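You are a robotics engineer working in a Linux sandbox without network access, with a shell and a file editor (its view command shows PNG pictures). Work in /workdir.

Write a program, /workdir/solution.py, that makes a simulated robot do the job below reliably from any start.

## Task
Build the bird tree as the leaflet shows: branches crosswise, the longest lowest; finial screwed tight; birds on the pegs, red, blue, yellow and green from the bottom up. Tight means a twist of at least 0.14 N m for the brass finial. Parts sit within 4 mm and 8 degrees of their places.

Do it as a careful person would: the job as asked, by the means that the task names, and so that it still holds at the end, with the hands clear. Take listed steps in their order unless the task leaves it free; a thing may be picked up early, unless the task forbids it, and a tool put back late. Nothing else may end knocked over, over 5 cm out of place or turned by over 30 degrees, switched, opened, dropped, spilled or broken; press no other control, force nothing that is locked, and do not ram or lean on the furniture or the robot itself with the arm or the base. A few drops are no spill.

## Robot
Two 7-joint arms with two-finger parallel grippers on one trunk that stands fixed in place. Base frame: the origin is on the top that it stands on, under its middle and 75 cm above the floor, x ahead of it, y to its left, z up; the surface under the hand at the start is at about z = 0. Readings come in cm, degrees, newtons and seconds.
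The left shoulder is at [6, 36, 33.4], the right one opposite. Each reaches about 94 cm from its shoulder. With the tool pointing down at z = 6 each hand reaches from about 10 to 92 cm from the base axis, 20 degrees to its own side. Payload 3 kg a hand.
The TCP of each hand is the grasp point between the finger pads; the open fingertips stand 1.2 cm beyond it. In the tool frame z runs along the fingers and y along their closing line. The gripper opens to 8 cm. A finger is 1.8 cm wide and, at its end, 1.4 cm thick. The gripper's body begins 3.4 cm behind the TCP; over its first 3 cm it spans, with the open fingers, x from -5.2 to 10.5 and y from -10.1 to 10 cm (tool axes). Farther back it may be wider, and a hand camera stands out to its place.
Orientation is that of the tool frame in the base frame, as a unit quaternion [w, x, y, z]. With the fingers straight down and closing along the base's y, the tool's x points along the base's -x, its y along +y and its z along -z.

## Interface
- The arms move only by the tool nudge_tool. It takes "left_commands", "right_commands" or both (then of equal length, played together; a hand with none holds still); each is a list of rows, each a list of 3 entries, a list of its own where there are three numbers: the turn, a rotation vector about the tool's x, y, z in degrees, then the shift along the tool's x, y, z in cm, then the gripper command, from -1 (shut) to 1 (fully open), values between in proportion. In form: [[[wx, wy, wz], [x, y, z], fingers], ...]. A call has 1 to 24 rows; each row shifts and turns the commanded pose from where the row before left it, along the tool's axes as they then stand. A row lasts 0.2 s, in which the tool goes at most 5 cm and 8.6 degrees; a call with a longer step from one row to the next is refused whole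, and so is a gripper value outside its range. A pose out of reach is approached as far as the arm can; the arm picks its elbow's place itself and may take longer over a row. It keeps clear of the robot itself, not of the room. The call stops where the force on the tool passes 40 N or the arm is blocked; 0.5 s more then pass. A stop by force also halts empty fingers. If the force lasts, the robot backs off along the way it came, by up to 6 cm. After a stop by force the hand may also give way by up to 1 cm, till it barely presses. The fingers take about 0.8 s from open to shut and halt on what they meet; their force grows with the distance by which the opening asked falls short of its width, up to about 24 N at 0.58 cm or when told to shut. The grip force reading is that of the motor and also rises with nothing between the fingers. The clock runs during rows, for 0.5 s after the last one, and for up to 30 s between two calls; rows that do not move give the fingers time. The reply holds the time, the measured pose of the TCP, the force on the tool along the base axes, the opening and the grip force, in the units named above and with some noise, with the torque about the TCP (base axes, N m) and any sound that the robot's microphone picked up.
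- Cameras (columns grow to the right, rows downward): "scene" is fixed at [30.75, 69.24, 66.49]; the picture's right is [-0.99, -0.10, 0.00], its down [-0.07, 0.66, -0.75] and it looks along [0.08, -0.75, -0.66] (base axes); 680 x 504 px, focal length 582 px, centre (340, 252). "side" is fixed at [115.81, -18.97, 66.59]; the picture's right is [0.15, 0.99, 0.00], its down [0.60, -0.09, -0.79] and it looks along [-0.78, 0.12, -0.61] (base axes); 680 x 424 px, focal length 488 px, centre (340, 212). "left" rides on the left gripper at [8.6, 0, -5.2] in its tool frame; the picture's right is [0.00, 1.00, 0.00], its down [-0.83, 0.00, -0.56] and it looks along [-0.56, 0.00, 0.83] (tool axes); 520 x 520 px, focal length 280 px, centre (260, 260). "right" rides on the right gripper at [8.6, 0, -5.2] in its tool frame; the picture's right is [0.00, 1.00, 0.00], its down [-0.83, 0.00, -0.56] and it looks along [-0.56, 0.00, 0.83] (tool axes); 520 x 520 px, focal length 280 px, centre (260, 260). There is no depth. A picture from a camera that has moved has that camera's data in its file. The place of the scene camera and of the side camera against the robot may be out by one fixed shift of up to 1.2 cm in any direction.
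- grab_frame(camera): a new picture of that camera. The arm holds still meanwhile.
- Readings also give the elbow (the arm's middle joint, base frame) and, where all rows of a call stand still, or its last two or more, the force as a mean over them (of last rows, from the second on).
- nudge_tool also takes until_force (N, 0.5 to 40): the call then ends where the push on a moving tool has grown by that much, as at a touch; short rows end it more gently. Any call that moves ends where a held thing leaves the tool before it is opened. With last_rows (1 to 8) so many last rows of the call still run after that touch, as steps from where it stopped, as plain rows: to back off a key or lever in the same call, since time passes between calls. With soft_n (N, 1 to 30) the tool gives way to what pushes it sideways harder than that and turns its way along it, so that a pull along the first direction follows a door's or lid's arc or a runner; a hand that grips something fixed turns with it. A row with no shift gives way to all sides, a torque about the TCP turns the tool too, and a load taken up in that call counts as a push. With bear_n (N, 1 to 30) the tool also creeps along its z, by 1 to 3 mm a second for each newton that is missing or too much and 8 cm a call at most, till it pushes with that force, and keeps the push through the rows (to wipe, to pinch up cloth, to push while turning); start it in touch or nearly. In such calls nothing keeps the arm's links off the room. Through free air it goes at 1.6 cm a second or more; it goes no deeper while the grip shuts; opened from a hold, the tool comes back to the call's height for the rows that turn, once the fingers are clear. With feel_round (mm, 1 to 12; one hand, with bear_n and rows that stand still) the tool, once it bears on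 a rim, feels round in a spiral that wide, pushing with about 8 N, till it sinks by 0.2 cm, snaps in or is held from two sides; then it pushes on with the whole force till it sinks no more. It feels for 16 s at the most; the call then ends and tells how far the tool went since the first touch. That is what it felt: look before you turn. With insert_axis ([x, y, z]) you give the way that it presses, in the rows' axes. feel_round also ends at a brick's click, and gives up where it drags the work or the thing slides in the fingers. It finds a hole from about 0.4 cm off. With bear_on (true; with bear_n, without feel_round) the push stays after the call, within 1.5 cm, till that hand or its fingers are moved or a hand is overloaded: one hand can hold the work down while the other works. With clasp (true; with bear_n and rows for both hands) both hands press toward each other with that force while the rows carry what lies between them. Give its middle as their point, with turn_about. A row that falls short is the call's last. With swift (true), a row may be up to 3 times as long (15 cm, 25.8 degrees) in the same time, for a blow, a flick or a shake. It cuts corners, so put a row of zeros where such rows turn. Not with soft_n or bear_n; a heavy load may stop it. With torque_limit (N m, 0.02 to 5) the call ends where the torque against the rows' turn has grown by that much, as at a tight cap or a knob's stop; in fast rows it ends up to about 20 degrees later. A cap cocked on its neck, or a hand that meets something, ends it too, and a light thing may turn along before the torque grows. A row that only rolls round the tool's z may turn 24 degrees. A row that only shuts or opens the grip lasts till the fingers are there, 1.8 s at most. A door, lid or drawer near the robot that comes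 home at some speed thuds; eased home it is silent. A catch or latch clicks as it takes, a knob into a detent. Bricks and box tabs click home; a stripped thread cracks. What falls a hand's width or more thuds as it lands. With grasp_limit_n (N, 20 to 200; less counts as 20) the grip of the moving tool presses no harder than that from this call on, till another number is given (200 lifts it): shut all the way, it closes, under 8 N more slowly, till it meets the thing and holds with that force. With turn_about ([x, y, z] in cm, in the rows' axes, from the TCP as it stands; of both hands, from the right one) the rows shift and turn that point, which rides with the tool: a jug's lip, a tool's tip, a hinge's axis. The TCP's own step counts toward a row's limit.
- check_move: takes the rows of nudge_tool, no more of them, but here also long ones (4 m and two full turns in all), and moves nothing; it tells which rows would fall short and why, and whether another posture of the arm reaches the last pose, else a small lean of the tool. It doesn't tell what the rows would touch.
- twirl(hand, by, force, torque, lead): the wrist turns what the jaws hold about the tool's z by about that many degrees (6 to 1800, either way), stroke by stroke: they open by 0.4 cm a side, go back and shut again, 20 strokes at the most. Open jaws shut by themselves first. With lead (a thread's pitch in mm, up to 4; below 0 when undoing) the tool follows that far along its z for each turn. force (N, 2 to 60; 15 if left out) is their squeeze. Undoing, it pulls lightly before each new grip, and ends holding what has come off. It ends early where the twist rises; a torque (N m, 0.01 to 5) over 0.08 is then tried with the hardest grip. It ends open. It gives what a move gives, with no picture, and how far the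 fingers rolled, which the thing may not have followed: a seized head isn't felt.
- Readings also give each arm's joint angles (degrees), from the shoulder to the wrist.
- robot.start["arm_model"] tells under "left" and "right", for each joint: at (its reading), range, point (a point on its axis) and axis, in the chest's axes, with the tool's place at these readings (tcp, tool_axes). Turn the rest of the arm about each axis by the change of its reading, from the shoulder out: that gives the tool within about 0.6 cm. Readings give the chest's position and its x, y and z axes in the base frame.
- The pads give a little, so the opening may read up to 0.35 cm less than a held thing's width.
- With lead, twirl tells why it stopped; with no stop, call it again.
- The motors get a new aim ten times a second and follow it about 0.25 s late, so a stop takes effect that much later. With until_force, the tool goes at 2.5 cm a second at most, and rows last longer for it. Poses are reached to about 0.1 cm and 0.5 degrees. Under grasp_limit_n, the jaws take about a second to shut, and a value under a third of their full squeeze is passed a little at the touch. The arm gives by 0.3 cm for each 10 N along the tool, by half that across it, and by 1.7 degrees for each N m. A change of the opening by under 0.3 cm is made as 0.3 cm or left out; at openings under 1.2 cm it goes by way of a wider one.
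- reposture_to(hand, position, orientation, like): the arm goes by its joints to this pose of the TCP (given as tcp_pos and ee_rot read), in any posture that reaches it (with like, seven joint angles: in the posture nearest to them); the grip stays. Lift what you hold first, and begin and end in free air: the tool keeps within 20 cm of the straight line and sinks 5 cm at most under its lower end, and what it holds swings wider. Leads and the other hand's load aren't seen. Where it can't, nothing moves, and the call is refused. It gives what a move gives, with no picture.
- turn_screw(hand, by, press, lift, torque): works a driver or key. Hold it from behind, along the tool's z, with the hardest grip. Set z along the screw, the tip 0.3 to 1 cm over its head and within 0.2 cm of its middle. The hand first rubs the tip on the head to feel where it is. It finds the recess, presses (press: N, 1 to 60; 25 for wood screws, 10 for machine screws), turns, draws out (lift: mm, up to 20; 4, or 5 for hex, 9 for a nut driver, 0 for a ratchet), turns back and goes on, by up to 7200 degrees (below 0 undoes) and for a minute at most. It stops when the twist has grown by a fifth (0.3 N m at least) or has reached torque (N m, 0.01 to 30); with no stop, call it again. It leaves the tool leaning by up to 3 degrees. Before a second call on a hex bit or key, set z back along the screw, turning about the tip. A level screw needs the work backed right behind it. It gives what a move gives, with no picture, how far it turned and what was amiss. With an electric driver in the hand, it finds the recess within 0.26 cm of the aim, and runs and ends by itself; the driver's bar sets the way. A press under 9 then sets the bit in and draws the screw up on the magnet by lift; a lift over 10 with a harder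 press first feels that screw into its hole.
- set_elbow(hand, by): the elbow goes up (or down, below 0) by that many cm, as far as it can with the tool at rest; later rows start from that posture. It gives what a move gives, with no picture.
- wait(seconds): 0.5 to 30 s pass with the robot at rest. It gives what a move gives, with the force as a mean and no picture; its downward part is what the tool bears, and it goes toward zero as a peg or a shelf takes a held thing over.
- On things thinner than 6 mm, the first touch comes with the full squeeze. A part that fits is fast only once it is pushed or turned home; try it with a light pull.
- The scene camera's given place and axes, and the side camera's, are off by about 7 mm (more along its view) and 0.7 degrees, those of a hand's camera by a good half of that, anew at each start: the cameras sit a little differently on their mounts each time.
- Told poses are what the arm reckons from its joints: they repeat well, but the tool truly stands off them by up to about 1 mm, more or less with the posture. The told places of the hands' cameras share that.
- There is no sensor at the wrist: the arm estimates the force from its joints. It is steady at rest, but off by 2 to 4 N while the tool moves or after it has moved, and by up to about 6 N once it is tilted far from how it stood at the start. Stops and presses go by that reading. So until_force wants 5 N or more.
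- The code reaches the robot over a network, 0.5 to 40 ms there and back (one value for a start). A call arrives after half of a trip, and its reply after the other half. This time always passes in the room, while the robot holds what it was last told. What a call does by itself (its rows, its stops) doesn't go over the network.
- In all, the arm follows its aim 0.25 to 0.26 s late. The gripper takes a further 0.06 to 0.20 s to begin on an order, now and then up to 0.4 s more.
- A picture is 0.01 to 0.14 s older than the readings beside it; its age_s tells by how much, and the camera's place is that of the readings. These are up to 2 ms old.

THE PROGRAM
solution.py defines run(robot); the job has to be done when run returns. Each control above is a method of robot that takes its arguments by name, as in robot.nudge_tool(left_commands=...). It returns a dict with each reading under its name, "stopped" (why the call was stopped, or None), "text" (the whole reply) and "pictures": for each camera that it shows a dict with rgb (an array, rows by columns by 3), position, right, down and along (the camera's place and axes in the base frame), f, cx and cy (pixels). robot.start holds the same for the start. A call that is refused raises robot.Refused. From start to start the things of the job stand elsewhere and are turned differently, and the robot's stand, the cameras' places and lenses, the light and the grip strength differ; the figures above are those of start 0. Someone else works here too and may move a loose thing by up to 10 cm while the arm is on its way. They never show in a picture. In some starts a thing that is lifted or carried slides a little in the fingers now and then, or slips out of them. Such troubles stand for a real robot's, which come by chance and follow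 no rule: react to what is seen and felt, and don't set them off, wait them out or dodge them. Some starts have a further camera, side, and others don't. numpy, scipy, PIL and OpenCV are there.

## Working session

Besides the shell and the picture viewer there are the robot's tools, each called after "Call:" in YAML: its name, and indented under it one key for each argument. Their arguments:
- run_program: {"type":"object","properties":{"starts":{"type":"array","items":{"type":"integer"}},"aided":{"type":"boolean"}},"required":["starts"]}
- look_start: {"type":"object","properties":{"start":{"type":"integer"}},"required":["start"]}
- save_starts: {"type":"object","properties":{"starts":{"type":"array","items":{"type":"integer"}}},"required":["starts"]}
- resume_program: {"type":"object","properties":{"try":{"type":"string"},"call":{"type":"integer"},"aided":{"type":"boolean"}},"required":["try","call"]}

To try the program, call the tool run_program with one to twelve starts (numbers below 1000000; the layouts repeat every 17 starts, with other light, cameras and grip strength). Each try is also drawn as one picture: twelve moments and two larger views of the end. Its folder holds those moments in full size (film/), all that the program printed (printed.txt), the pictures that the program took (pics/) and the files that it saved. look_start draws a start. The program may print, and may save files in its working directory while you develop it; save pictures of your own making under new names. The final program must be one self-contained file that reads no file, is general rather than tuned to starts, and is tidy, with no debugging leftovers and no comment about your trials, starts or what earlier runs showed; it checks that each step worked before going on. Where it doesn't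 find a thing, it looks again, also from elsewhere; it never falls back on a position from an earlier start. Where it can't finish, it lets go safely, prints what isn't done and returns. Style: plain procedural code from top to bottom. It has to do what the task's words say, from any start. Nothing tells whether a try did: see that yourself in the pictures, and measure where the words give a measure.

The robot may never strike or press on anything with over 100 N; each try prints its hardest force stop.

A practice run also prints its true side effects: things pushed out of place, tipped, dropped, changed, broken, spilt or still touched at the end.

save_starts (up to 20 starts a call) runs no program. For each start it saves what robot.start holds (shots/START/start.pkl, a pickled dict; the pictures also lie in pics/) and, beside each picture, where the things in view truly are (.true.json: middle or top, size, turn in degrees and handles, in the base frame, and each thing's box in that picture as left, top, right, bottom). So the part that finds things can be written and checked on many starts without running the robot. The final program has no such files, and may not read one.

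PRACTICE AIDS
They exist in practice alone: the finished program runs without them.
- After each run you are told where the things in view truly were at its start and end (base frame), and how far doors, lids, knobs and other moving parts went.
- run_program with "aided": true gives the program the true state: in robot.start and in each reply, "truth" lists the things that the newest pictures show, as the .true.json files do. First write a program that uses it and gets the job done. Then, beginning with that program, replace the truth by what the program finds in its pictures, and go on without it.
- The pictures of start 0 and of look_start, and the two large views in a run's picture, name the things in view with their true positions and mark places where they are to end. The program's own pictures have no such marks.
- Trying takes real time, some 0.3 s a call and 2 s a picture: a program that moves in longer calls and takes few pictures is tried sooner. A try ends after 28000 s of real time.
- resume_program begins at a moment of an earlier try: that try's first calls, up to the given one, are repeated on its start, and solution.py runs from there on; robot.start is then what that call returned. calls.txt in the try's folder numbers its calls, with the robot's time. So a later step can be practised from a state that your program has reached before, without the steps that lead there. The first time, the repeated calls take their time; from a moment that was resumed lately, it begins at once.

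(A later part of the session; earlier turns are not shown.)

```bash
cd /workdir && cat src/h_plan.py src/f_survey.py
```

```text
# ---------------------------------------------------------------- where each part belongs

JAW_ROOM, LOOK_BACK, AIM_BACK, STEP_ASIDE, LONGEST_SLIDE = 0.6, 7.0, 4.0, 1.5, 7.0
SHALLOW, DEAD_END = 5.0, 30.0


def mate_of(part):
    """The thing that a part goes into or onto."""
    if part.kind in BIRD_COLOURS:
        return [other for other in job.parts if other.kind == "branch"][part.level]
    return job.base if part.kind == "stem" else job.parts[0]


def seats(part):
    """The poses in which a part is in its place, and how far above them it begins to go on."""
    mate, quarters = mate_of(part).pose, [turn("z", angle) for angle in range(0, 360, 90)]
    if part.kind == "stem":
        return mate @ shift(z=STEM_FOOT) @ np.array(quarters), BASE_TOP - STEM_FOOT
    if part.kind in BIRD_COLOURS:
        forward = turn("z", heading_of(job.site[:, 0]) - heading_of(mate[:, 0]))
        pegs = [mate @ peg @ forward for peg in mate_of(part).shape.pegs]
        perched = [other.pose[:3, 3] for other in job.parts if other.kind == part.kind and other.built and other is not part]
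        return np.array([peg for peg in pegs if all(norm(peg[:3, 3] - foot) > 4 for foot in perched)]), PEG_HEIGHT
    height = BASE_TOP - STEM_FOOT + part.level * (SPACER_HEIGHT + BRANCH_THICKNESS)
    turns = [turn("z", angle) for angle in range(0, 360, 15)]
    if part.kind == "finial":
        height = STEM_WOOD
    elif part.kind == "branch":
        height, turns = height + SPACER_HEIGHT, quarters[1 - part.level % 2::2]
    else:
        turns = turns[::2] + [about @ shift(z=SPACER_HEIGHT) @ turn("x", 180) for about in turns[::2]]
    return mate @ shift(z=height) @ np.array(turns), STEM_LENGTH - height


# ---------------------------------------------------------------- choosing a grasp

def stem_grasps():
    """Each grasp is: how the part turns as the jaws close, the tool's pose on it then, its width there and a cost."""
    for roll, z, side, pitch, back in product((-14, -7, 0, 7, 14), (7, 10, 13), range(0, 360, 90), range(-120, -50, 10), (0.2, 0.5, 0.8)):
        yield (turn("z", roll), shift(z=z) @ pointing(side, pitch) @ shift(z=-back), 1.18,
               abs(roll) / 25 + abs(z - 10) / 10 + abs(pitch + 70) / 60 + back)


def branch_grasps(shape):
    """By the hub, across an arm, over an arm's faces when it lies on its side, or by a peg."""
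    spots = [x for x in (0, -2.7, 2.7, -4.5, 4.5, -6.5, 6.5) if abs(x) < shape.outline[0]]
    holds = [(shift(x, 0, z), 1.8 if x else 2.8, abs(x) / 4 + z - 1.4) for x in spots for z in (1.4, 1.7)]
    holds += [(shift(x, 0, 0.5) @ turn("x", side) @ shift(z=z), 1.0, abs(x) / 4 + z + 1)
              for x in (-3.2, 3.2) for side in (-90, 90) for z in (0, 0.6, 1.2)]
    for roll, (hold, width, cost), side, pitch in product((0, -9, 9, -18, 18), holds, (0, 180), range(-50, 40, 10)):
        yield shift(z=0.5) @ turn("x", roll) @ shift(z=-0.5), hold @ pointing(side, pitch), width, cost + abs(roll) / 22
    for peg, side in product(shape.pegs, range(45, 405, 45)):
        yield np.eye(4), peg @ shift(z=1.55) @ pointing(side), 0.36, SHALLOW + 2 * abs(np.cos(np.radians(side)))


def round_grasps(width, holds, step):
    """Across the axis, at some heights on it and with the tool drawn back by some way."""
    for (z, back), side, pitch in product(holds, np.arange(0, 360, step), np.arange(-180, 180, 7.5)):
        yield (np.eye(4), shift(z=z) @ pointing(side, pitch) @ shift(z=-back), width,
               back / 2 + abs(z - holds[0][0]) / 3 + SHALLOW * (back > 1))


def end_grasps(length):
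    """From end to end, for a part that lies against something."""
    for side, flip, pitch, back in product(range(0, 360, 15), (0, 180), (-30, 0, 20), (0.1, 0.6)):
        yield np.eye(4), shift(z=length / 2) @ turn("z", side) @ turn("x", 90) @ pointing(flip, pitch) @ shift(z=-back), length, SHALLOW + 0.5


def bird_grasps(shape):
    """By the body where the fingers miss the tail, from tail to breast, or by the head."""
    body = list(round_grasps(2.75, [(1.1, 0.35), (1.1, 0.7), (1.4, 0.45), (0.65, 0.1), (1.1, 1.15), (0.65, 1.15)], 7.5))
    gap = least_gap(inv(np.array([grasp[1] for grasp in body])), clustered(skin(shape.boxes[2], 0.2)), finger_boxes(2.75))
    yield from (grasp for grasp, room in zip(body, gap) if room > 0.08)
    for off, flip, pitch, back in product(np.arange(-22.5, 23, 7.5), (90, 270), np.arange(-135, 136, 7.5), (0, 0.4, 0.8)):
        yield (np.eye(4), shift(-0.4, 0, 1.85) @ turn("z", off) @ turn("y", -7) @ pointing(flip, pitch) @ shift(z=-back), 3.5,
               1 + abs(off) / 12 + back)
    for side, flip, pitch in product(range(-45, 46, 15), (0, 180), range(-30, 31, 15)):
        yield np.eye(4), shift(0.3, 0, 2.84) @ pointing(side + flip, pitch) @ shift(z=-0.75), 1.74, SHALLOW + 1 + abs(pitch) / 60
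    yield from end_grasps(3.7)


def grasps_of(part):
    """A table of the grasps in which the hand is clear of the part itself.

    Those that cost SHALLOW or more are only good for moving it to a better spot.
    """
    shape = part.shape
    if not hasattr(shape, "grasps"):
        if part.kind == "spacer":
            found = [*round_grasps(3.0, [(1.6, 0.1), (2.2, 0.1), (1.0, 0.1), (1.6, 0.6), (2.2, 0.6), (1.6, 1.1)], 30), *end_grasps(3.2)]
        elif part.kind == "finial":
            found = round_grasps(2.42, [(0.8, 0.3), (0.8, 0.65), (1.35, 0.4), (0.8, 1.05), (0.8, 1.35), (1.5, 1.05)], 15)
        else:
            found = stem_grasps() if part.kind == "stem" else branch_grasps(shape) if part.kind == "branch" else bird_grasps(shape)
        roll, tool, width, cost = map(np.array, zip(*found))
        clear = np.min([least_gap(tool, job.body[hand], shape.boxes) for hand in HANDS], 0) > 0.35
        shape.grasps = np.rec.fromarrays([roll @ tool, tool, width, cost], dtype=[
            ("taken", float, (4, 4)), ("held", float, (4, 4)), ("width", float), ("cost", float)])[clear]
    return shape.grasps


def committed(part):
    """Whether a part is in the hand, so that a little less room and reach will do than a new plan asks for."""
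    return part.hand is not None


def room_for(hand, part, tools, widths, steps):
    """The least room that the opened hand has at some poses, each shifted by some steps along its own axes.

    Below zero it has too little. The part that it works on is not in its way.
    """
    boxes, room, slack = obstacles(hand, part), np.full(len(tools), 2.0), 0.15 * committed(part)
    ground, things = boxes[:len(job.ground)], boxes[len(job.ground):]
    for width in np.unique(widths):
        fingers = clustered(finger_points(width + JAW_ROOM))
        for step, (cloud, near, margin, gain) in product(steps, [(fingers, ground, 0.12, 20), (job.body[hand], ground, 0.3, 2),
                                                                 (job.body[hand], things, 0.6, 1), (fingers, things, 0.25, 2)]):
            some = np.flatnonzero((widths == width) & (room > 0))
            room[some] = np.minimum(room[some], gain * (least_gap(tools[some] @ shift(*step), cloud, near) - margin + slack))
    return room


def sidesteps(back):
    """The least steps from a part to where the hand looks at it from either side."""
    return [(0, side * STEP_ASIDE, -back) for side in (-1, 1)]


def way_out(back):
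    return [(0, 0, -z) for z in np.arange(0, back, 2)] + sidesteps(back)


def tightness(room):
    return np.where(room > 0, 0.35 / (np.abs(room) + 0.25), np.inf)


def with_reach(hand, part, tools, cost, back):
    """Costs of tool poses with that of the arm's posture added, infinite where it does not get there or has failed twice."""
    failures = sum((norm((tools - pose)[:, :3, 3], axis=1) < 3) & (norm((tools - pose)[:, :3, :3], axis=(1, 2)) < 0.45)
                   for who, pose in job.failed if who == hand)
    cost = cost + np.where(failures > 1, np.inf, 2 * failures)
    some = np.flatnonzero(np.isfinite(cost))
    if len(some):
        keys = np.hstack([np.round(tools[some, :3, 3] / 2.5), np.round(tools[some, :3, :2].reshape(-1, 6) * 4)])
        _, first, alike = np.unique(keys + 0.0, axis=0, return_index=True, return_inverse=True)
        cost[some] += best_postures(hand, tools[some[first]], 0.45 - 0.35 * committed(part), sidesteps(back))[1][alike.ravel()]
    return cost


def ground_costs(hand, part, tools, widths):
    """What it costs to take up or put down a part with the tool at some poses."""
    cost = np.full(len(tools), np.inf)
    down = np.flatnonzero(tools[:, 2, 2] < -0.45)
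    cost[down] = tightness(room_for(hand, part, tools[down], widths[down], way_out(LOOK_BACK))) + 1 + tools[down, 2, 2]
    return with_reach(hand, part, tools, cost, LOOK_BACK)


def raised(tools, seat, height):
    """Tool poses shifted along the way in which a part goes onto its seat."""
    tools = np.array(tools)
    tools[..., :3, 3] += np.multiply.outer(height, seat[:3, 2])
    return tools


def mount_costs(hand, part, held, widths):
    """For each way to hold a part and each of its seats: the cost, and how high above the seat it is let go."""
    poses, entry = seats(part)
    tools = (poses @ held[:, None]).reshape(-1, 4, 4)
    keys = np.column_stack([tools[:, :3].reshape(-1, 12), np.repeat(widths, len(poses))]).round(2)
    _, first, alike = np.unique(keys + 0.0, axis=0, return_index=True, return_inverse=True)
    tools, widths = tools[first], np.repeat(widths, len(poses))[first]
    room, drop = np.where(tools[:, 2, 2] < 0.2, 2.5, -1.0), np.full(len(tools), np.inf)
    if part.kind == "finial":
        room[tools[:, :3, 2] @ poses[0, :3, 2] > -0.9985] = -1
    some = np.flatnonzero(room > 0)
    room[some] = room_for(hand, part, raised(tools[some], poses[0], entry + 0.7), widths[some], way_out(AIM_BACK))
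    cost = np.full(len(tools), np.inf)
    highest = min(LONGEST_SLIDE, max(entry - 3, 0)) if part.kind in ("spacer", "branch") else 0.5 * (part.kind == "finial")
    for height in sorted({*np.arange(0, entry, 1.0), highest})[::-1]:
        some = np.flatnonzero(room > 0)
        lowered = raised(tools[some], poses[0], height)
        room[some] = np.minimum(room[some], room_for(hand, part, lowered, widths[some], [(0, 0, 0)]))
        if height <= highest:
            here = tightness(np.minimum(room[some], room_for(hand, part, lowered, widths[some], way_out(AIM_BACK)[1:])))
            better = here + 0.15 * height < cost[some]
            cost[some[better]], drop[some[better]] = here[better] + 0.15 * height, height
    cost = with_reach(hand, part, raised(tools, poses[0], entry + 0.7), cost + 0.8 * np.maximum(0.5 - tools[:, 2, 0], 0), AIM_BACK)
    return cost[alike].reshape(len(held), len(poses)), drop[alike].reshape(len(held), len(poses))


def free_spots(part):
    """Clear places on the board, well apart from each other, the roomiest first."""
    spots = apply(job.site, floor_grid(np.array([-9.0, -4, 0, 4, 10.5]), np.arange(-38.0, 39, 4), BOARD_TOP).reshape(-1, 3))
    room = gaps(spots[:, None] + [(0, 0, 2), (0, 0, 8)], obstacles("left", part)[2:]).min(1)
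    merit = np.where(room > 4, np.minimum(room, 11) - norm(spots[:, :2] - (48, 0), axis=1) / 7, -np.inf)
    chosen = []
    while len(chosen) < 3 and np.isfinite(merit.max()):
        chosen.append(spots[merit.argmax()])
        merit[norm(spots - chosen[-1], axis=1) < 9] = -np.inf
    return chosen


def ways_to_rest(part, upright):
    """Each way is: how the part comes to rest, how far it is tilted off that when let go, and how high.

    A part that is let go a little tilted rights itself. A lying bird may be rolled to get its tail out of the way.
    """
    if upright:
        tilts = {"stem": [], "branch": [0]}.get(part.kind, [0, -6, 6, -12, 12, -18, 18, -24, 24])
        return [(np.eye(4), tilt, 0.05) for tilt in tilts]
    rolls = (0, -27, 27) if part.kind in BIRD_COLOURS and lean_of(part.pose) > 60 else [0]
    return [(moved(part.pose, -part.pose[:3, 3]) @ turn("z", roll), 0, height) for roll in rolls for height in (0.1, 0.7)]


def resting_poses(part, spot, attitude):
    lowest = apply(attitude, part.shape.corners - part.shape.middle)[:, 2].min()
    turns = np.array([turn("z", angle) for angle in range(0, 360, 30)])
    return shift(*spot) @ shift(z=-lowest) @ turns @ attitude @ shift(*-part.shape.middle)


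def useful_grasps(part, spot, attitude):
    """For each hand, the best grasps on a part that rests in the open, and what it costs to go on from them."""
    key, pose = tuple(attitude[:3, :3].round(1).ravel()), resting_poses(part, np.array([150, 0, 0]), attitude)[0]
    if key not in job.worked_out:
        grasps = grasps_of(part)
        grasps = grasps[((pose @ grasps.taken)[:, 2, 2] < -0.6) & (grasps.cost < SHALLOW)]
        grasps = grasps[room_for("left", part, pose @ grasps.taken, grasps.width, [(0, 0, 0)]) > 0]
        job.worked_out[key] = []
        for hand in HANDS:
            cost = mount_costs(hand, part, grasps.held, grasps.width)[0].min(1, initial=np.inf)
            if lean_of(attitude) > 10:
                some = np.argsort(grasps.cost + 8 * grasps.held[:, 2, 2])[:30]
                cost[some] = np.minimum(cost[some], putting_costs(hand, part, grasps.held[some], grasps.width[some], spot, True)[0])
            best = np.argsort(cost + grasps.cost)[:min(25, np.isfinite(cost).sum())]
            job.worked_out[key].append((hand, grasps[best], (cost + grasps.cost)[best]))
    return job.worked_out[key]


def onward_costs(part, spot, attitude):
    """For each resting pose on a spot, what it costs to get the part from there onto its seat."""
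    key, poses = (*attitude[:3, :3].round(1).ravel(), *spot.round()), resting_poses(part, spot, attitude)
    if key not in job.worked_out:
        least = np.full(len(poses), DEAD_END)
        for hand, grasps, cost in useful_grasps(part, spot, attitude):
            tools = (poses[:, None] @ grasps.taken).reshape(-1, 4, 4)
            cost = cost + ground_costs(hand, part, tools, np.tile(grasps.width, len(poses))).reshape(len(poses), len(grasps))
            least = np.minimum(least, cost.min(1, initial=np.inf))
        body = clustered(np.vstack([skin(box, 1) for box in part.shape.boxes]))
        job.worked_out[key] = np.where(least_gap(poses, body, obstacles("left", part)[2:]) > 1.5, least, np.inf)
    return job.worked_out[key]


def putting_costs(hand, part, held, widths, spot, upright):
    """For each way to hold a part: the least cost to leave it on a spot and go on from there, and the tool's pose."""
    best, chosen = np.full(len(held), np.inf), np.array(held)
    for attitude, tilt, height in ways_to_rest(part, upright):
        poses, costs = resting_poses(part, spot, attitude), onward_costs(part, spot, attitude) + abs(tilt) / 6 + 2 * height
        some = np.flatnonzero(best > 2 + costs.min())
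        if len(some):
            tools = poses[:, None] @ np.array([spin(tilt * tool[:3, 1]) @ tool for tool in held[some]])
            tools[..., 2, 3] += spot[2] + height - apply(tools[0] @ inv(held[some]), part.shape.corners)[..., 2].min(1)
            cost = ground_costs(hand, part, tools.reshape(-1, 4, 4), np.tile(widths[some], len(poses)))
            cost = cost.reshape(len(poses), -1) + costs[:, None]
            better = cost.min(0) < best[some]
            best[some[better]] = cost.min(0)[better]
            chosen[some[better]] = tools[cost.argmin(0), np.arange(len(some))][better]
    return best, chosen


def stopovers(part):
    """Where and whether upright to put a part down for a new grasp, the better choices first."""
    return [(spot, upright) for upright, spot in product((True, False), free_spots(part))]


def choose_grasp(part, hands, like=None):
    """The hand and grasp with which a loose part gets onto its seat, or else onto a spot from which it does.

    With like, only grasps that are turned much like that pose count.
    """
    options = []
    for hand in hands:
        grasps = grasps_of(part)
        if like is not None:
            grasps = grasps[norm(rotation_between(like, part.pose @ grasps.taken), axis=1) < 20]
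        cost = ground_costs(hand, part, part.pose @ grasps.taken, grasps.width) + grasps.cost
        options.append((hand, grasps[np.isfinite(cost)], cost[np.isfinite(cost)]))
    best = (np.inf, None, None)
    for spot, upright in [(None, None)] + stopovers(part):
        for hand, grasps, cost in options:
            if spot is None:
                some = np.flatnonzero(grasps.cost < SHALLOW)
            else:
                some = np.argsort(cost + 5 * upright * np.maximum(grasps.held[:, 2, 2], -0.75))[:40]
            if len(some):
                grasps = grasps[some]
                cost = cost[some] + (mount_costs(hand, part, grasps.held, grasps.width)[0].min(1) if spot is None
                                     else putting_costs(hand, part, grasps.held, grasps.width, spot, upright)[0])
                best = min(best, (cost.min(), hand, grasps[cost.argmin()]), key=lambda option: option[0])
        if best[0] < DEAD_END:
            break
    job.debug_plan = (best[0], upright, spot)
    return best[1:]


def choose_stopover(part):
    """The tool's pose for putting a held part down and whether it then stands; no pose if there is no room."""
    best = (np.inf, None, None)
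    for spot, upright in stopovers(part):
        cost, tools = putting_costs(part.hand, part, inv(part.in_hand)[None], np.array([part.width]), spot, upright)
        best = min(best, (cost[0], tools[0], upright), key=lambda option: option[0])
        if best[0] < DEAD_END:
            break
    return best[1:]
# ---------------------------------------------------------------- looking around

def view_poses(target, distance, headings, tilts):
    """Tool poses that show a point in the clear part of the hand's picture."""
    spot = CAMERA_MOUNT[:3, 3] + distance * turn("y", -20)[:3, 2]
    return np.array([shift(*target) @ pointing(heading, tilt) @ shift(*-spot) for heading in headings for tilt in tilts])


def open_poses(hand, poses):
    """The postures for some poses and their costs, infinite where the hand has no room."""
    postures, cost = best_postures(hand, poses)
    cost[least_gap(poses, carried_cloud(hand), obstacles(hand)) < 2] = np.inf
    return postures, cost


def look_from(hand, poses, extra_cost=0):
    """A picture from the easiest of some poses, or None if none can be reached."""
    park(HANDS[hand == "left"])
    postures, cost = open_poses(hand, poses)
    cost += extra_cost
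    for k in np.argsort(cost)[:4]:
        if np.isfinite(cost[k]):
            try:
                travel(hand, poses[k], postures[k])
                return look(hand)
            except Setback:
                continue
    return None


def views_of_base(hand):
    """Pictures of the base with the hand turned in as many different ways as come easily."""
    poses = view_poses(job.site[:3, 3] + (0, 0, BASE_TOP), 22, range(0, 360, 30), (-55, -20, 18))
    park(HANDS[hand == "left"])
    postures, cost = open_poses(hand, poses)
    chosen = [cost.argmin()]
    for _ in range(7):
        apart = np.min([norm(rotation_between(poses[k], poses), axis=1) for k in chosen], 0)
        chosen.append((apart - 20 * cost).argmax())
    views = []
    while chosen:
        k = min(chosen, key=lambda k: np.abs(postures[k] - posture(hand)).max())
        chosen.remove(k)
        views.append(look_from(hand, poses[k:k + 1]))
    return [view for view in views if view is not None]


def handiest(point):
    """The hands in the order of how easily they get above a point."""
    return sorted(HANDS, key=lambda hand: abs(norm(point[:2] - (6, 36 if hand == "left" else -36)) - 50))


def views_of_table(spots, distance):
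    """Pictures looking down on some points of the table."""
    views = []
    for spot in sorted(spots, key=lambda spot: handiest(spot)[0]):
        poses = view_poses(spot, distance, range(0, 360, 30), (-20, -32, -8))
        for hand in handiest(spot):
            view = look_from(hand, poses, np.tile((0, 0.5, 0.5), 12))
            if view is not None:
                views.append(view)
                break
    return views


def table_spots(xs, ys):
    return list(apply(job.site, floor_grid(np.array(xs), np.array(ys), 0).reshape(-1, 3)))


def get_bearings():
    """Finds the board, the base and the leaflet and calibrates the hands' cameras; gives pictures of the whole table."""
    pictures = job.robot.start["pictures"]
    job.site, match = locate_board([as_view(camera, picture) for camera, picture in pictures.items()])
    job.unseen = [block((-25, -50, -5), (25, 50, 5), job.site),
                  block((-10, -37, 0), (0, 23, 31), job.site @ shift(-14.5) @ turn("y", -30))] if match > 0.5 else []
    for hand in HANDS:
        park(hand)
    overview = [look(hand) for hand in HANDS]
    if match <= 0.5:
        job.site, match = locate_board(overview + [look(camera) for camera in pictures if camera not in HANDS])
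    views = []
    for hand in HANDS:
        close = views_of_base(hand)
        if calibrate(hand, close) < 0.5:
            raise Setback("the base was not found")
        balance_colours(hand, close)
        views += close
    table = views_of_table(table_spots((-9, 11), (-36, -18, 0, 18, 36)), 28)
    for hand in HANDS:
        calibrate(hand, [view for view in views + table + overview if view.camera == hand])
    locate_leaflet(table + overview)
    job.ground += furniture(job.site)
    job.base = SimpleNamespace(kind=None, shape=base_shape(), pose=job.site, seat=job.site)
    return table + views
```

```bash
cd /workdir && cat dev/hooks.py
```

```text
# ======== practice hooks
import pickle as _pk, time as _tm, os as _os, traceback as _tb
np.set_printoptions(precision=2, suppress=True, linewidth=200)
_D = SimpleNamespace(n=0, k=0, truth={}, t0=_tm.time(), log=open('log.txt', 'w'), quiet=0)
def _say(*a): print(f"[{_D.n} {job.now['time']:.0f}s]", *a, file=_D.log, flush=True)
class _Proxy:
    def __init__(s, r, start): s._r, s.start, s.Refused = r, start, r.Refused
    def __getattr__(s, name):
        def f(**kw):
            r = getattr(s._r, name)(**kw); _D.n += 1
            if r.get('truth'): _D.truth = r['truth']
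            heard = [l for l in r['text'].split('\n') if 'heard' in l or l.startswith(('stopped:', 'fingers rolled'))]
            if r.get('stopped') or heard: _say('   !', name, (r.get('stopped') or '')[:110], heard or '')
            return r
        return f
def _true(part, pose):
    T = _D.truth.get('things', []) if isinstance(_D.truth, dict) else _D.truth
    if not T or pose is None: return ''
    off = {'stem': (0, 0, 10), 'branch': (0, 0, .925), 'finial': (0, 0, 1.5), None: (0, 0, 2.6)}.get(part.kind, (-.39, 0, 1.86) if part.kind in BIRD_COLOURS else (0, 0, 1.6))
    c = apply(pose, np.array([off]))[0]; t = min(T, key=lambda t: norm(c - t['centre']))
    if norm(c - t['centre']) > 1.5: return ''
    return f"err{c - t['centre']} l{lean_of(pose):.1f}/{t['tilt']} h{heading_of(pose[:, 0]):.0f}/{t['yaw']}"
def _desc(T):
    T = inv(job.site) @ T
    return f"({T[0,3]:.1f} {T[1,3]:.1f} {T[2,3]:.1f} h{heading_of(np.cross(T[:3,1],[0,0,-1])):.0f} t{np.degrees(np.arctan2(-T[2,0],-T[2,2])):.0f} r{np.degrees(np.arcsin(T[2,1])):.0f})"
def _overlay(shape, seen, v, covers, size=260):
    c = apply(seen, shape.middle[None])[0]; half = min(norm(shape.corners - shape.middle, axis=1).max() * 1.3, 12)
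    x = project(v, c[None], np.eye(4))[0]; w = min(half / max(c[2], 1) * v.focal, 260); k = size / 2 / w
    if w == 260: x = v.centre
    A = np.array([[k, 0, size / 2 - k * x[0]], [0, k, size / 2 - k * x[1]]])
    im = cv2.warpAffine(v.rgb, A, (size, size), flags=cv2.INTER_CUBIC); im = (255 * (np.clip(im, 0, 255) / 255) ** .75).astype(np.uint8)
    p, n, wt, o = visible_edges(shape, v, seen, covers)
    for q, oo in zip(project(v, p, inv(seen)) @ A[:, :2].T + A[:, 2], o):
        cv2.circle(im, tuple(int(a) for a in np.rint(q * 8)), 4, (0, 255, 255) if oo else (255, 0, 255), -1, cv2.LINE_AA, 3)
    return im
def _state(): return {k: v for k, v in vars(job).items() if k not in ('robot', 'debug_fits', 'debug_plan', 'worked_out', 'now')}
def _pic(tag, part, poses, views):
    _os.makedirs('ov', exist_ok=True); _D.k += 1
    ims = [_overlay(part.shape, inv(eye_of(v)) @ P, v, covers_for(part, P)(v)) for P, v in zip(poses, views)]
    cv2.imwrite(f'ov/{_D.n:04d}_{tag}_{part.kind}.jpg', np.hstack(ims)[..., ::-1])
def _keep(tag, part, views, **more):
    "the inputs of a fit, to repeat it offline"
    _os.makedirs('fits', exist_ok=True)
    slim = [{k: (x.astype(np.uint8) if k == 'rgb' else x) for k, x in vars(v).items() if k != 'kinds'} for v in views]
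    for s, v in zip(slim, views): s['rgb'] = v.rgb.astype(np.float16)
    parts = [{k: x for k, x in vars(p).items() if k != 'shape'} for p in job.parts]
    _pk.dump(dict(views=slim, parts=parts, index=[p is part for p in job.parts].index(True), site=job.site, lens=job.lens, cast=job.cast, leaflet=job.leaflet,
                  base=job.base.pose, truth=_D.truth, now={k: v for k, v in job.now.items() if k != 'pictures'}, **more), open(f'fits/{_D.n:04d}_{tag}.pkl', 'wb'))
def _wrap(name):
    def deco(g):
        f = globals()[name]; globals()[name] = lambda *a, **k: g(f, *a, **k)
    return deco
def _checkpoint(tag):
    _os.makedirs('ck', exist_ok=True)
    now = {k: v for k, v in job.now.items() if k != 'pictures'}
    grasps = {id(p.shape): vars(p.shape).pop('grasps', None) for p in job.parts[::-1] if hasattr(p.shape, 'grasps')}
    _pk.dump((_state(), now, {k: v for k, v in job.robot.start.items() if k != 'pictures'}), open(f'ck/{_D.n}.pkl', 'wb'))
    for p in job.parts:
        if grasps.get(id(p.shape)) is not None: p.shape.grasps = grasps[id(p.shape)]
    _say(tag)
@_wrap('install')
def _(f, part):
    _checkpoint(f'=== {part.name} ' + ('lost' if part.pose is None else f'{(inv(job.site) @ part.pose)[:3, 3]} lean {lean_of(part.pose):.0f}') + f' real {_tm.time() - _D.t0:.0f}')
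    return f(part)
@_wrap('choose_grasp')
def _(f, part, *a, **k):
    t = _tm.time(); h, g = f(part, *a, **k)
    if h is None: _say('  no grasp')
    else: _say(f'  grasp {h} w{g.width:.1f} g{g.cost:.1f} c{job.debug_plan[0]:.1f} {_desc(part.pose @ g.taken)} { {None: "", True: "stand", False: "lay"}[job.debug_plan[1]]} [{_tm.time() - t:.0f}s]')
    return h, g
_fits = []
@_wrap('settled')
def _(f, *a, **k):
    r = f(*a, **k); _fits.append(r[1]); return r
@_wrap('refit')
def _(f, part, views, *a):
    P = part.pose; _fits.clear(); _keep('refit', part, views); r = f(part, views, *a)
    _say(f'  refit {part.name} q{_fits[0]:.2f}/{max(_fits):.2f}', 'LOST' if part.pose is None else f'moved {(centre_of(part.shape, part.pose) - centre_of(part.shape, P))} rot {norm(rotation_between(P, part.pose)):.0f}', _true(part, part.pose))
    _pic('refit', part, [P if part.pose is None else part.pose] * len(views), views); return r
@_wrap('fit_in_hand')
def _(f, part, views):
    P = part.in_hand; _keep('hand', part, views); q = f(part, views)
    _say(f'  in hand q{q:.2f} w{job.now[part.hand + "_width"]} d{(centre_of(part.shape, part.in_hand) - centre_of(part.shape, P))} r{rotation_between(inv(part.in_hand), inv(P))}', _true(part, views[-1].tool @ part.in_hand))
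    _pic('hand', part, [v.tool @ part.in_hand for v in views], views); return q
@_wrap('fit_mate')
def _(f, part, views):
    m = mate_of(part); P = m.pose; _keep('mate', part, views); q = f(part, views); tip = np.array([[0, 0, 20. * (m.kind == 'stem') + 4 * (m.kind is None)]])
    _say(f'  mate q{q:.2f} d{(apply(m.pose, tip) - apply(P, tip))[0]} r{rotation_between(P, m.pose)}', _true(m, m.pose))
    _pic('mate', m, [m.pose] * len(views), views); return q
@_wrap('is_seated')
def _(f, part, views, *a):
    _keep('seat', part, views); g = globals(); fp = g['fit_pose']; got = []
    g['fit_pose'] = lambda *a, **k: (got.append(fp(*a, **k)), got[-1])[1]
    r = f(part, views, *a); g['fit_pose'] = fp; P, q = got[-1]; seat = mate_of(part).pose @ inv(mate_of(part).seat) @ part.seat
    _say(f'  seated {r} q{q:.2f} d{centre_of(part.shape, P) - centre_of(part.shape, seat)} r{rotation_between(seat, P)}', _true(part, P))
    _pic('seat', part, [P] * len(views), views); return r
@_wrap('feel_to')
def _(f, hand, goal, *a):
    r = f(hand, goal, *a); _say(f'  feel {_desc(goal)} short {r:.2f} off {(tool_pose(hand) - goal)[:3, 3]} F {job.now[hand + "_ft_force"]} w{job.now[hand + "_width"]}'); return r
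@_wrap('mount')
def _(f, part):
    _checkpoint('  mount'); return f(part)
@_wrap('choose_seat')
def _(f, part, *a, **k):
    s, d = f(part, *a, **k); _say('  seat', None if s is None else f'{_desc(s @ inv(part.in_hand))} drop {d:.1f}'); return s, d
@_wrap('recover')
def _(f, part, *a):
    import sys; _say('  SETBACK', sys.exc_info()[1]); return f(part, *a)
for _n in ('put_down', 'search', 'screw_tight'):
    @_wrap(_n)
    def _(f, part, *a, _n=_n):
        _say(' ', _n); r = f(part, *a); _say(' ', _n, 'done', r, '' if part.hand is None else tool_pose(part.hand)[:3, 3]); return r
_run = run
def run(robot):
    try:
        if 'arm_model' in robot.start and robot.start['time'] == 0 or not _RESUME: _run(_Proxy(robot, robot.start))
        else:
            state, now, start = _pk.load(open('/workdir/runs/%s/ck/%d.pkl' % _RESUME, 'rb'))
            vars(job).update(state); job.now = now; job.robot = _Proxy(robot, start); _D.n = _RESUME[1]; job.worked_out = {}; job.failed = []; job.tried = None; job.base.seat = job.site
            for p in job.parts:
                if p.built and not hasattr(p, 'seat'): p.seat = p.pose
            globals().get('experiment', build)()
    except Exception: _say(_tb.format_exc()); raise
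    finally: _say('END real', round(_tm.time() - _D.t0), [p.name for p in job.parts if not p.built])
```

```bash
cd /workdir && for d in runs/012_* runs/011_* runs/013* runs/014*; do echo $d $(stat -c '%y' $d/* | sort | sed -n '1p;$p' | cut -c12-19 | tr '\n' ' ') $(tail -1 $d/calls.txt | cut -c1-60); done; ls runs/014_start1; cat runs/014_start1/printed.txt | tail -20; nproc
```

```text
runs/012_start14 00:00:00 16:01:55 59 72.1 s grab_frame
runs/012_start15 00:00:00 16:02:22 59 72.7 s grab_frame
runs/012_start16 00:00:00 16:01:57 58 75.5 s grab_frame
runs/012_start2 00:00:00 16:01:56 60 71.1 s grab_frame
runs/012_start3 00:00:00 16:02:10 59 74.8 s grab_frame
runs/012_start5 00:00:00 16:01:54 59 69.1 s grab_frame
runs/012_start6 00:00:00 16:02:08 57 69.6 s grab_frame
runs/012_start8 00:00:00 16:02:11 60 73.8 s grab_frame
runs/012_start9 00:00:00 16:02:12 60 72.2 s grab_frame
runs/011_start0 00:00:00 14:12:48 61 78.3 s grab_frame
runs/011_start10 00:00:00 14:12:58 61 69.3 s grab_frame
runs/011_start11 00:00:00 14:12:46 62 76.0 s grab_frame
runs/011_start12 00:00:00 14:12:45 61 73.1 s grab_frame
runs/011_start4 00:00:00 14:13:00 61 72.1 s grab_frame
runs/011_start7 00:00:00 14:12:43 61 72.1 s grab_frame
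runs/013_start1 00:00:00 16:43:38 264 420.8 s reposture_to
runs/014_start1 00:00:00 17:38:44 642 1108.9 s reposture_to
calls.txt
ck
film
film.png
fits
log.txt
ov
pics
printed.txt
solution.py
spacer 3: out of the right arm's reach
first blue bird: out of the right arm's reach
second blue bird: out of the left arm's reach
second blue bird: out of the left arm's reach
first green bird: the hand met something on its way
first green bird: the hand met something on its way
first green bird: out of the right arm's reach
2
```

```bash
cd /workdir && cat src/d_see.py src/e_fit.py
```

```text
# ---------------------------------------------------------------- pictures

# Hue from and to, saturation from and to, least brightness.
COLOURS = {"red": (-12, 11, 0.5, 1, 35), "blue": (200, 228, 0.36, 1, 25), "yellow": (35, 60, 0.5, 1, 35),
           "green": (95, 145, 0.26, 1, 20), "finial": (34, 60, 0.33, 1, 25), "spacer": (22, 40, 0.16, 0.52, 62),
           "stem": (23, 37, 0.36, 0.7, 62), "branch": (-35, 24, 0.1, 0.62, 25)}


def as_view(camera, picture):
    """A picture with its camera's told pose; that of a hand's camera is corrected by job.lens."""
    told = shift(*picture["position"])
    left, _, right = np.linalg.svd(np.stack([picture["right"], picture["down"], picture["along"]], 1))
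    told[:3, :3] = left @ right
    rgb = cv2.GaussianBlur(np.asarray(picture["rgb"], np.float32), (0, 0), 0.7)
    view = SimpleNamespace(camera=camera, told=told, focal=picture["f"], rgb=rgb, kinds={},
                           centre=np.array([picture["cx"], picture["cy"]]) - 0.5, free=np.ones(rgb.shape[:2], bool))
    if camera in HANDS:
        view.tool = told @ inv(CAMERA_MOUNT)
        view.tool[:3, 3] = job.now[camera + "_tcp_pos"]
        view.told, view.opening = view.tool @ CAMERA_MOUNT, job.now[camera + "_width"]
        mask_gripper(view)
    return view


def look(camera):
    return as_view(camera, call("grab_frame", camera=camera)["pictures"][camera])


def eye_of(view):
    return view.told @ job.lens.get(view.camera, np.eye(4))


def project(view, points, eye=None):
    local = apply(inv(eye_of(view) if eye is None else eye), points)
    return local[..., :2] / np.maximum(local[..., 2:], 0.5) * view.focal + view.centre


def pick_pixels(image, pixels, outside=0):
    """The image's values at the nearest pixels."""
    column, row = np.moveaxis(np.rint(pixels).astype(int), -1, 0)
    inside = (column >= 0) & (column < image.shape[1]) & (row >= 0) & (row < image.shape[0])
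    values = image[np.where(inside, row, 0), np.where(inside, column, 0)]
    values[~inside] = outside
    return values


def paint_hull(mask, pixels):
    hull = cv2.convexHull(np.rint(np.clip(pixels, -3000, 3000) * 8).astype(np.int32))
    cv2.fillConvexPoly(mask, hull, 1, shift=3)


def mask_gripper(view):
    """Leaves out the pixels of a hand's picture that its own fingers and body cover."""
    mask = np.zeros(view.rgb.shape[:2], np.uint8)
    for box in finger_boxes(view.opening + 0.1) + [block((-2, -10, -5), (2, 10, -3.5))]:
        paint_hull(mask, project(view, apply(view.tool, skin(box, 30))))
    view.free = cv2.dilate(mask, np.ones((7, 7), np.uint8)) == 0


def floor_grid(xs, ys, z):
    return np.stack(np.broadcast_arrays(xs[:, None], ys[None, :], z), -1).astype(float)


def board_colour(view):
    """Where a picture has the board's greyish teal, judged against the picture's own whites."""
    rgb = cv2.GaussianBlur(view.rgb, (0, 0), 1.5) + 4
    light = rgb.mean(2)
    whites = rgb[(light > np.percentile(light, 75)) & (rgb.max(2) < 252)]
    red, green, blue = np.moveaxis(np.log(rgb / np.median(whites / whites[:, 1:2], 0)), -1, 0)
    return (red - green < -0.05) & (red - green > -0.3) & (np.abs(blue - green - 0.03) < 0.12)


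def locate_board(views):
    """The rough pose of the board's middle on the table, x away from the robot, and how well it matches."""
    xs, ys = np.arange(-10.0, 110), np.arange(-90.0, 90)
    grid = floor_grid(xs, ys, BOARD_TOP)
    teal = np.any([pick_pixels(board_colour(view) & view.free, project(view, grid)) for view in views], 0)
    offsets = floor_grid(np.arange(-50.0, 51), np.arange(-50.0, 51), 0)
    best = (-np.inf, None)
    for heading in np.arange(-90, 90, 1.5):
        x, y, _ = np.moveaxis(np.abs(apply(turn("z", -heading), offsets)), -1, 0)
        face = (x < BOARD_HALF[0] - 0.85) & (y < BOARD_HALF[1] - 0.85) & (np.maximum(x, y) > BASE_HALF + 1)
        weights = np.where(face, 1.0, -1.0 * ((x < BOARD_HALF[0] + 4) & (y < BOARD_HALF[1] + 4))) / face.sum()
        match = cv2.filter2D(teal.astype(np.float32), -1, weights.astype(np.float32), borderType=cv2.BORDER_CONSTANT)
        i, j = np.unravel_index(match.argmax(), match.shape)
        if match[i, j] > best[0]:
            away = np.cos(np.radians(heading - heading_of((xs[i], ys[j])))) > 0
            best = (match[i, j], shift(xs[i], ys[j]) @ turn("z", heading if away else heading + 180))
    return best[1], best[0]


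def balance_colours(hand, views):
    """Notes the colour cast of a hand's camera, as it shows on the board."""
    grid = apply(job.site, floor_grid(np.arange(-12.0, 12), np.arange(-42.0, 42), BOARD_TOP))
    colours = np.vstack([pick_pixels(view.rgb, project(view, grid))[pick_pixels(view.free, project(view, grid))]
                         for view in views]) + 1
    job.cast[hand] = (np.median(colours / colours[:, 1:2], 0) / (0.89, 1, 1.02)).astype(np.float32)


def kind_mask(view, kind):
    """Where a picture has the colour of a kind of part."""
    if not view.kinds:
        hue, strength, light = np.moveaxis(cv2.cvtColor(view.rgb / job.cast[view.camera], cv2.COLOR_RGB2HSV), -1, 0)
        hue = (hue + 60) % 360 - 60
        view.kinds = {name: (hue > first) & (hue < last) & (strength > weakest) & (strength < strongest) & (light > dark)
                      for name, (first, last, weakest, strongest, dark) in COLOURS.items()}
        holes = ndimage.label(~view.kinds["spacer"])[0]
        view.kinds["spacer"] |= np.bincount(holes.ravel())[holes] < 2500
    return view.kinds[kind]


# ---------------------------------------------------------------- fitting a shape to pictures

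CHROMA = (2.0 * np.eye(3) - 0.45).astype(np.float32)


def box_planes(box):
    frame, half, rounding = box
    normals = np.vstack([frame[:3, :3].T, -frame[:3, :3].T])
    return np.column_stack([normals, -normals @ frame[:3, 3] - np.tile(half + 0.8 * rounding, 2)])


def crossing(points, eye, planes):
    """Whether the sight lines through some points meet a convex piece, and whether in front of them."""
    depth = points @ planes[:, :3].T + planes[:, 3]
    rate = (eye - points) @ planes[:, :3].T
    along = -depth / np.where(np.abs(rate) < 1e-9, 1e-9, rate)
    enter, leave = np.where(rate < 0, along, -np.inf).max(1), np.where(rate >= 0, along, np.inf).min(1)
    meets = (enter < leave) & (enter < 1)
    return meets, meets & (leave > 0.002)


def visible_edges(shape, view, seen, covers):
    """The shape's edge points that show when it has the pose seen in the camera's frame.

    Gives them with their outward directions in the picture, the pixels of edge that each
    stands for, and whether each lies on the outline.
    """
    eye = inv(seen)[:3, 3]
    front, other_front = ((facing * (eye - shape.point)).sum(1) > 0 for facing in (shape.facing, shape.other_facing))
    index = np.flatnonzero((front != other_front) | (shape.crease & front))
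    point, outline = shape.point[index], (front != other_front)[index]
    pixel = project(view, point, inv(seen))
    run = project(view, point + 0.1 * shape.run[index], inv(seen)) - pixel
    normal = run[:, ::-1] * (1, -1) / (norm(run, axis=1, keepdims=True) + 1e-9)
    outward = shape.facing[index] + shape.other_facing[index]
    normal *= np.where(((project(view, point + 0.01 * outward, inv(seen)) - pixel) * normal).sum(1) < 0, -1, 1)[:, None]
    shows = (apply(seen, point)[:, 2] > 2) & pick_pixels(view.free, pixel)
    for piece, planes in enumerate(shape.planes):
        meets, hides = crossing(point, eye, planes)
        shows &= ~hides | (shape.piece[index] == piece)
        outline &= ~meets | (shape.piece[index] == piece)
    for box in covers:
        shows &= ~crossing(apply(seen, point), np.zeros(3), box_planes(box))[1]
    weight = np.minimum(10 * norm(run, axis=1), 8) * shape.stress[index]
    return point[shows], normal[shows], weight[shows], outline[shows]


def edge_peaks(view, pixel, normal, outline, reach, kind):
    """Along each line, where the picture's four likeliest edges lie, and how likely each is."""
    offsets = np.arange(-reach - 3, reach + 3.1, 0.5)
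    lines = (pixel[:, None] + offsets[:, None] * normal[:, None]).astype(np.float32)
    colour = cv2.remap(view.rgb, lines, None, cv2.INTER_CUBIC, borderMode=cv2.BORDER_REPLICATE)
    slope = norm((colour[:, 2:] - colour[:, :-2]) @ CHROMA, axis=2) / (colour.mean((1, 2))[:, None] + 30)
    before, peak, after = slope[:, 4:-6], slope[:, 5:-5], slope[:, 6:-4]
    score = peak ** 2 / (peak ** 2 + 0.06 ** 2) * ((peak > before) & (peak >= after))
    place = offsets[6:-6] + 0.25 * (before - after) / np.minimum(before - 2 * peak + after, -1e-6)
    if kind is not None:
        own = cv2.remap(kind_mask(view, kind).astype(np.float32), lines, None, cv2.INTER_LINEAR)
        inside, outside = (own[:, :-12] + own[:, 2:-10]) / 2, (own[:, 12:] + own[:, 10:-2]) / 2
        score *= np.where(outline[:, None], (0.55 + 0.45 * inside) * (1 - 0.4 * outside), 1)
    best = np.argsort(-score, 1)[:, :4]
    return np.take_along_axis(place, best, 1), np.take_along_axis(score, best, 1)


def measure_edges(shape, placing, guess, views, kind, covers, reach):
    """For all edge points in all views: the edges found, their scores and weights, and how they move with the guess."""
    found = []
    for view in views:
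        seen = placing(guess, view)
        point, normal, weight, outline = visible_edges(shape, view, seen, covers(view))
        if len(point) > 3:
            pixel = project(view, point, inv(seen))
            nudged = np.array([placing(guess + step, view) for step in 0.01 * np.eye(len(guess))])
            motion = ((project(view, point, inv(nudged)) - pixel) * normal).sum(2).T / 0.01
            span = np.clip(reach * np.percentile(norm(motion, axis=1), 80), 3, 40).round()
            found.append((*edge_peaks(view, pixel, normal, outline, span, kind), weight, motion))
    return [np.concatenate(column) for column in zip(*found)]


def search_edges(place, score, weight, motion, scale):
    """The change of the guess that brings the most edge points onto edges, by ever narrower random trials."""
    random = np.random.default_rng(0)
    some = random.choice(len(weight), 250, p=weight / weight.sum())
    place, score, motion = (values[some].astype(np.float32) for values in (place, score, motion))
    mean, spread = np.zeros(motion.shape[1]), scale ** 2 * np.eye(motion.shape[1])
    for _ in range(6):
        trials = random.multivariate_normal(mean, spread, 400).astype(np.float32)
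        trials[0] = mean
        offsets = trials @ motion.T
        width = np.maximum(0.35 * offsets.std(0), 0.9)[:, None]
        match = (score / (1 + ((offsets[..., None] - place) / width) ** 2)).max(2).mean(1)
        best = trials[np.argsort(0.002 * (trials ** 2).sum(1) - match)[:30]]
        mean, spread = best.mean(0), 1.3 * np.cov(best.T) + 1e-6 * np.eye(len(mean))
    return mean


def fit_edges(shape, placing, count, views, kind=None, covers=lambda view: ()):
    """Finds count numbers, each about 0 +- 1, for which placing(numbers, view) lays the shape on the picture's edges.

    Gives them, the share of the edges that match, and how many pixels of edge there were to match.
    """
    guess, quality, amount = np.zeros(count), 0.0, 0.0
    for reach, searching in ((2.5, True), (0.8, True), (0.2, False)):
        found = measure_edges(shape, placing, guess, views, kind, covers, reach)
        if not found:
            return guess, 0.0, 0.0
        place, score, weight, motion = found
        change = search_edges(*found, reach / 2.5) if searching else np.zeros(count)
        for width in (2.0, 1.5, 1.0, 1.0, 0.8, 0.8):
            miss = place - (motion @ change)[:, None]
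            match = score * np.exp(-0.5 * (miss / width) ** 2)
            miss, match = np.take_along_axis(miss, match.argmax(1)[:, None], 1)[:, 0], match.max(1)
            weighted = motion.T * (weight * match / 4)
            change += np.linalg.solve(weighted @ motion + np.eye(count), weighted @ miss - guess - change)
        guess, quality, amount = guess + change, weight @ match / weight.sum(), weight.sum()
    return guess, quality, amount


def nudge(numbers):
    return shift(*numbers[:3]) @ spin(numbers[3:])


def calibrate(hand, views):
    """Finds the base, and with it how the hand's camera really sits on its mount; tells how well they match."""
    shape, quality = base_shape(), 0.0
    for site_spread, lens_spread in (((1.2, 1.2, 0.1, 0, 0, 1.5), (0, 0, 0, 0, 0, 0)),
                                     ((0.3, 0.3, 0.1, 0.2, 0.2, 0.5), (0.4, 0.4, 0.5, 0.5, 0.5, 0.5)),
                                     ((0.3, 0.3, 0.1, 0.2, 0.2, 0.5), (0.3, 0.3, 0.3, 0.4, 0.4, 0.4))):
        def placing(numbers, view):
            return inv(eye_of(view) @ nudge(numbers[6:] * lens_spread)) @ job.site @ nudge(numbers[:6] * site_spread)

        numbers, quality, _ = fit_edges(shape, placing, 12, views)
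        job.lens[hand] = job.lens[hand] @ nudge(numbers[6:] * lens_spread)
        site = job.site @ nudge(numbers[:6] * site_spread)
        job.site = shift(*apply(site, np.array([[0, 0, BASE_TOP]]))[0, :2]) @ turn("z", heading_of(site[:, 0]))
    for view in views:
        mask_gripper(view)
    return quality


def covers_for(part, pose):
    """The things that may hide a part at a pose, as a function that gives them in a view's camera frame."""
    others = [other for other in job.parts if other is not part]
    size = norm(part.shape.corners - part.shape.middle, axis=1).max()
    known = {}

    def covers(view):
        if id(view) not in known:
            boxes = furniture(job.site)[:2] * (part.kind is not None) + job.leaflet
            for other in others:
                if other.hand == view.camera:
                    boxes += part_boxes(other, view.tool @ other.in_hand)
                elif other.hand is None and other.pose is not None:
                    boxes += part_boxes(other, other.pose)
            sight, back = np.linspace(eye_of(view)[:3, 3], centre_of(part.shape, pose), 16), inv(eye_of(view))
            known[id(view)] = [(back @ box[0], box[1] - 0.06, box[2]) for box in boxes if gaps(sight, [box]).min() < size + 0.7]
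        return known[id(view)]

    return covers


def centre_of(shape, pose):
    return apply(pose, shape.middle[None])[..., 0, :]


def swell(shape, amount):
    """Lets a shape seem a little larger or smaller than it is, so that blur is not taken for distance."""
    scale = 1 + amount * (0.003 if shape.outline[0] else 0.02)
    return shift(*shape.middle) @ np.diag([scale, scale, scale, 1]) @ shift(*-shape.middle)


def fit_pose(shape, pose, views, spread, kind, covers):
    """Fits a shape that may be off a pose by a spread in x, y, z and in turns about them, about its middle."""
    pivot = shift(*centre_of(shape, pose))
    spread = np.array(spread, float)

    def posed(numbers):
        return pivot @ nudge(numbers[:6] * spread) @ inv(pivot) @ pose

    def placing(numbers, view):
        return inv(eye_of(view)) @ posed(numbers) @ swell(shape, numbers[6])

    numbers, quality, amount = fit_edges(shape, placing, 7, views, kind, covers)
    return posed(numbers), quality * min(1.0, amount / 120)


def edge_match(shape, pose, views, kind, covers):
    """The share of a shape's edges that lie near edges of the pictures, with no fitting."""
    matched, amount = 0.0, 1.0
    for view in views:
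        seen = inv(eye_of(view)) @ pose
        point, normal, weight, outline = visible_edges(shape, view, seen, covers(view))
        if len(point):
            width = max(1.2, 0.12 * view.focal / norm(seen[:3, 3]))
            place, score = edge_peaks(view, project(view, point, inv(seen)), normal, outline, round(2 * width), kind)
            matched += weight @ (score * np.exp(-0.5 * (place / width) ** 2)).max(1)
            amount += weight.sum()
    return matched / amount
```

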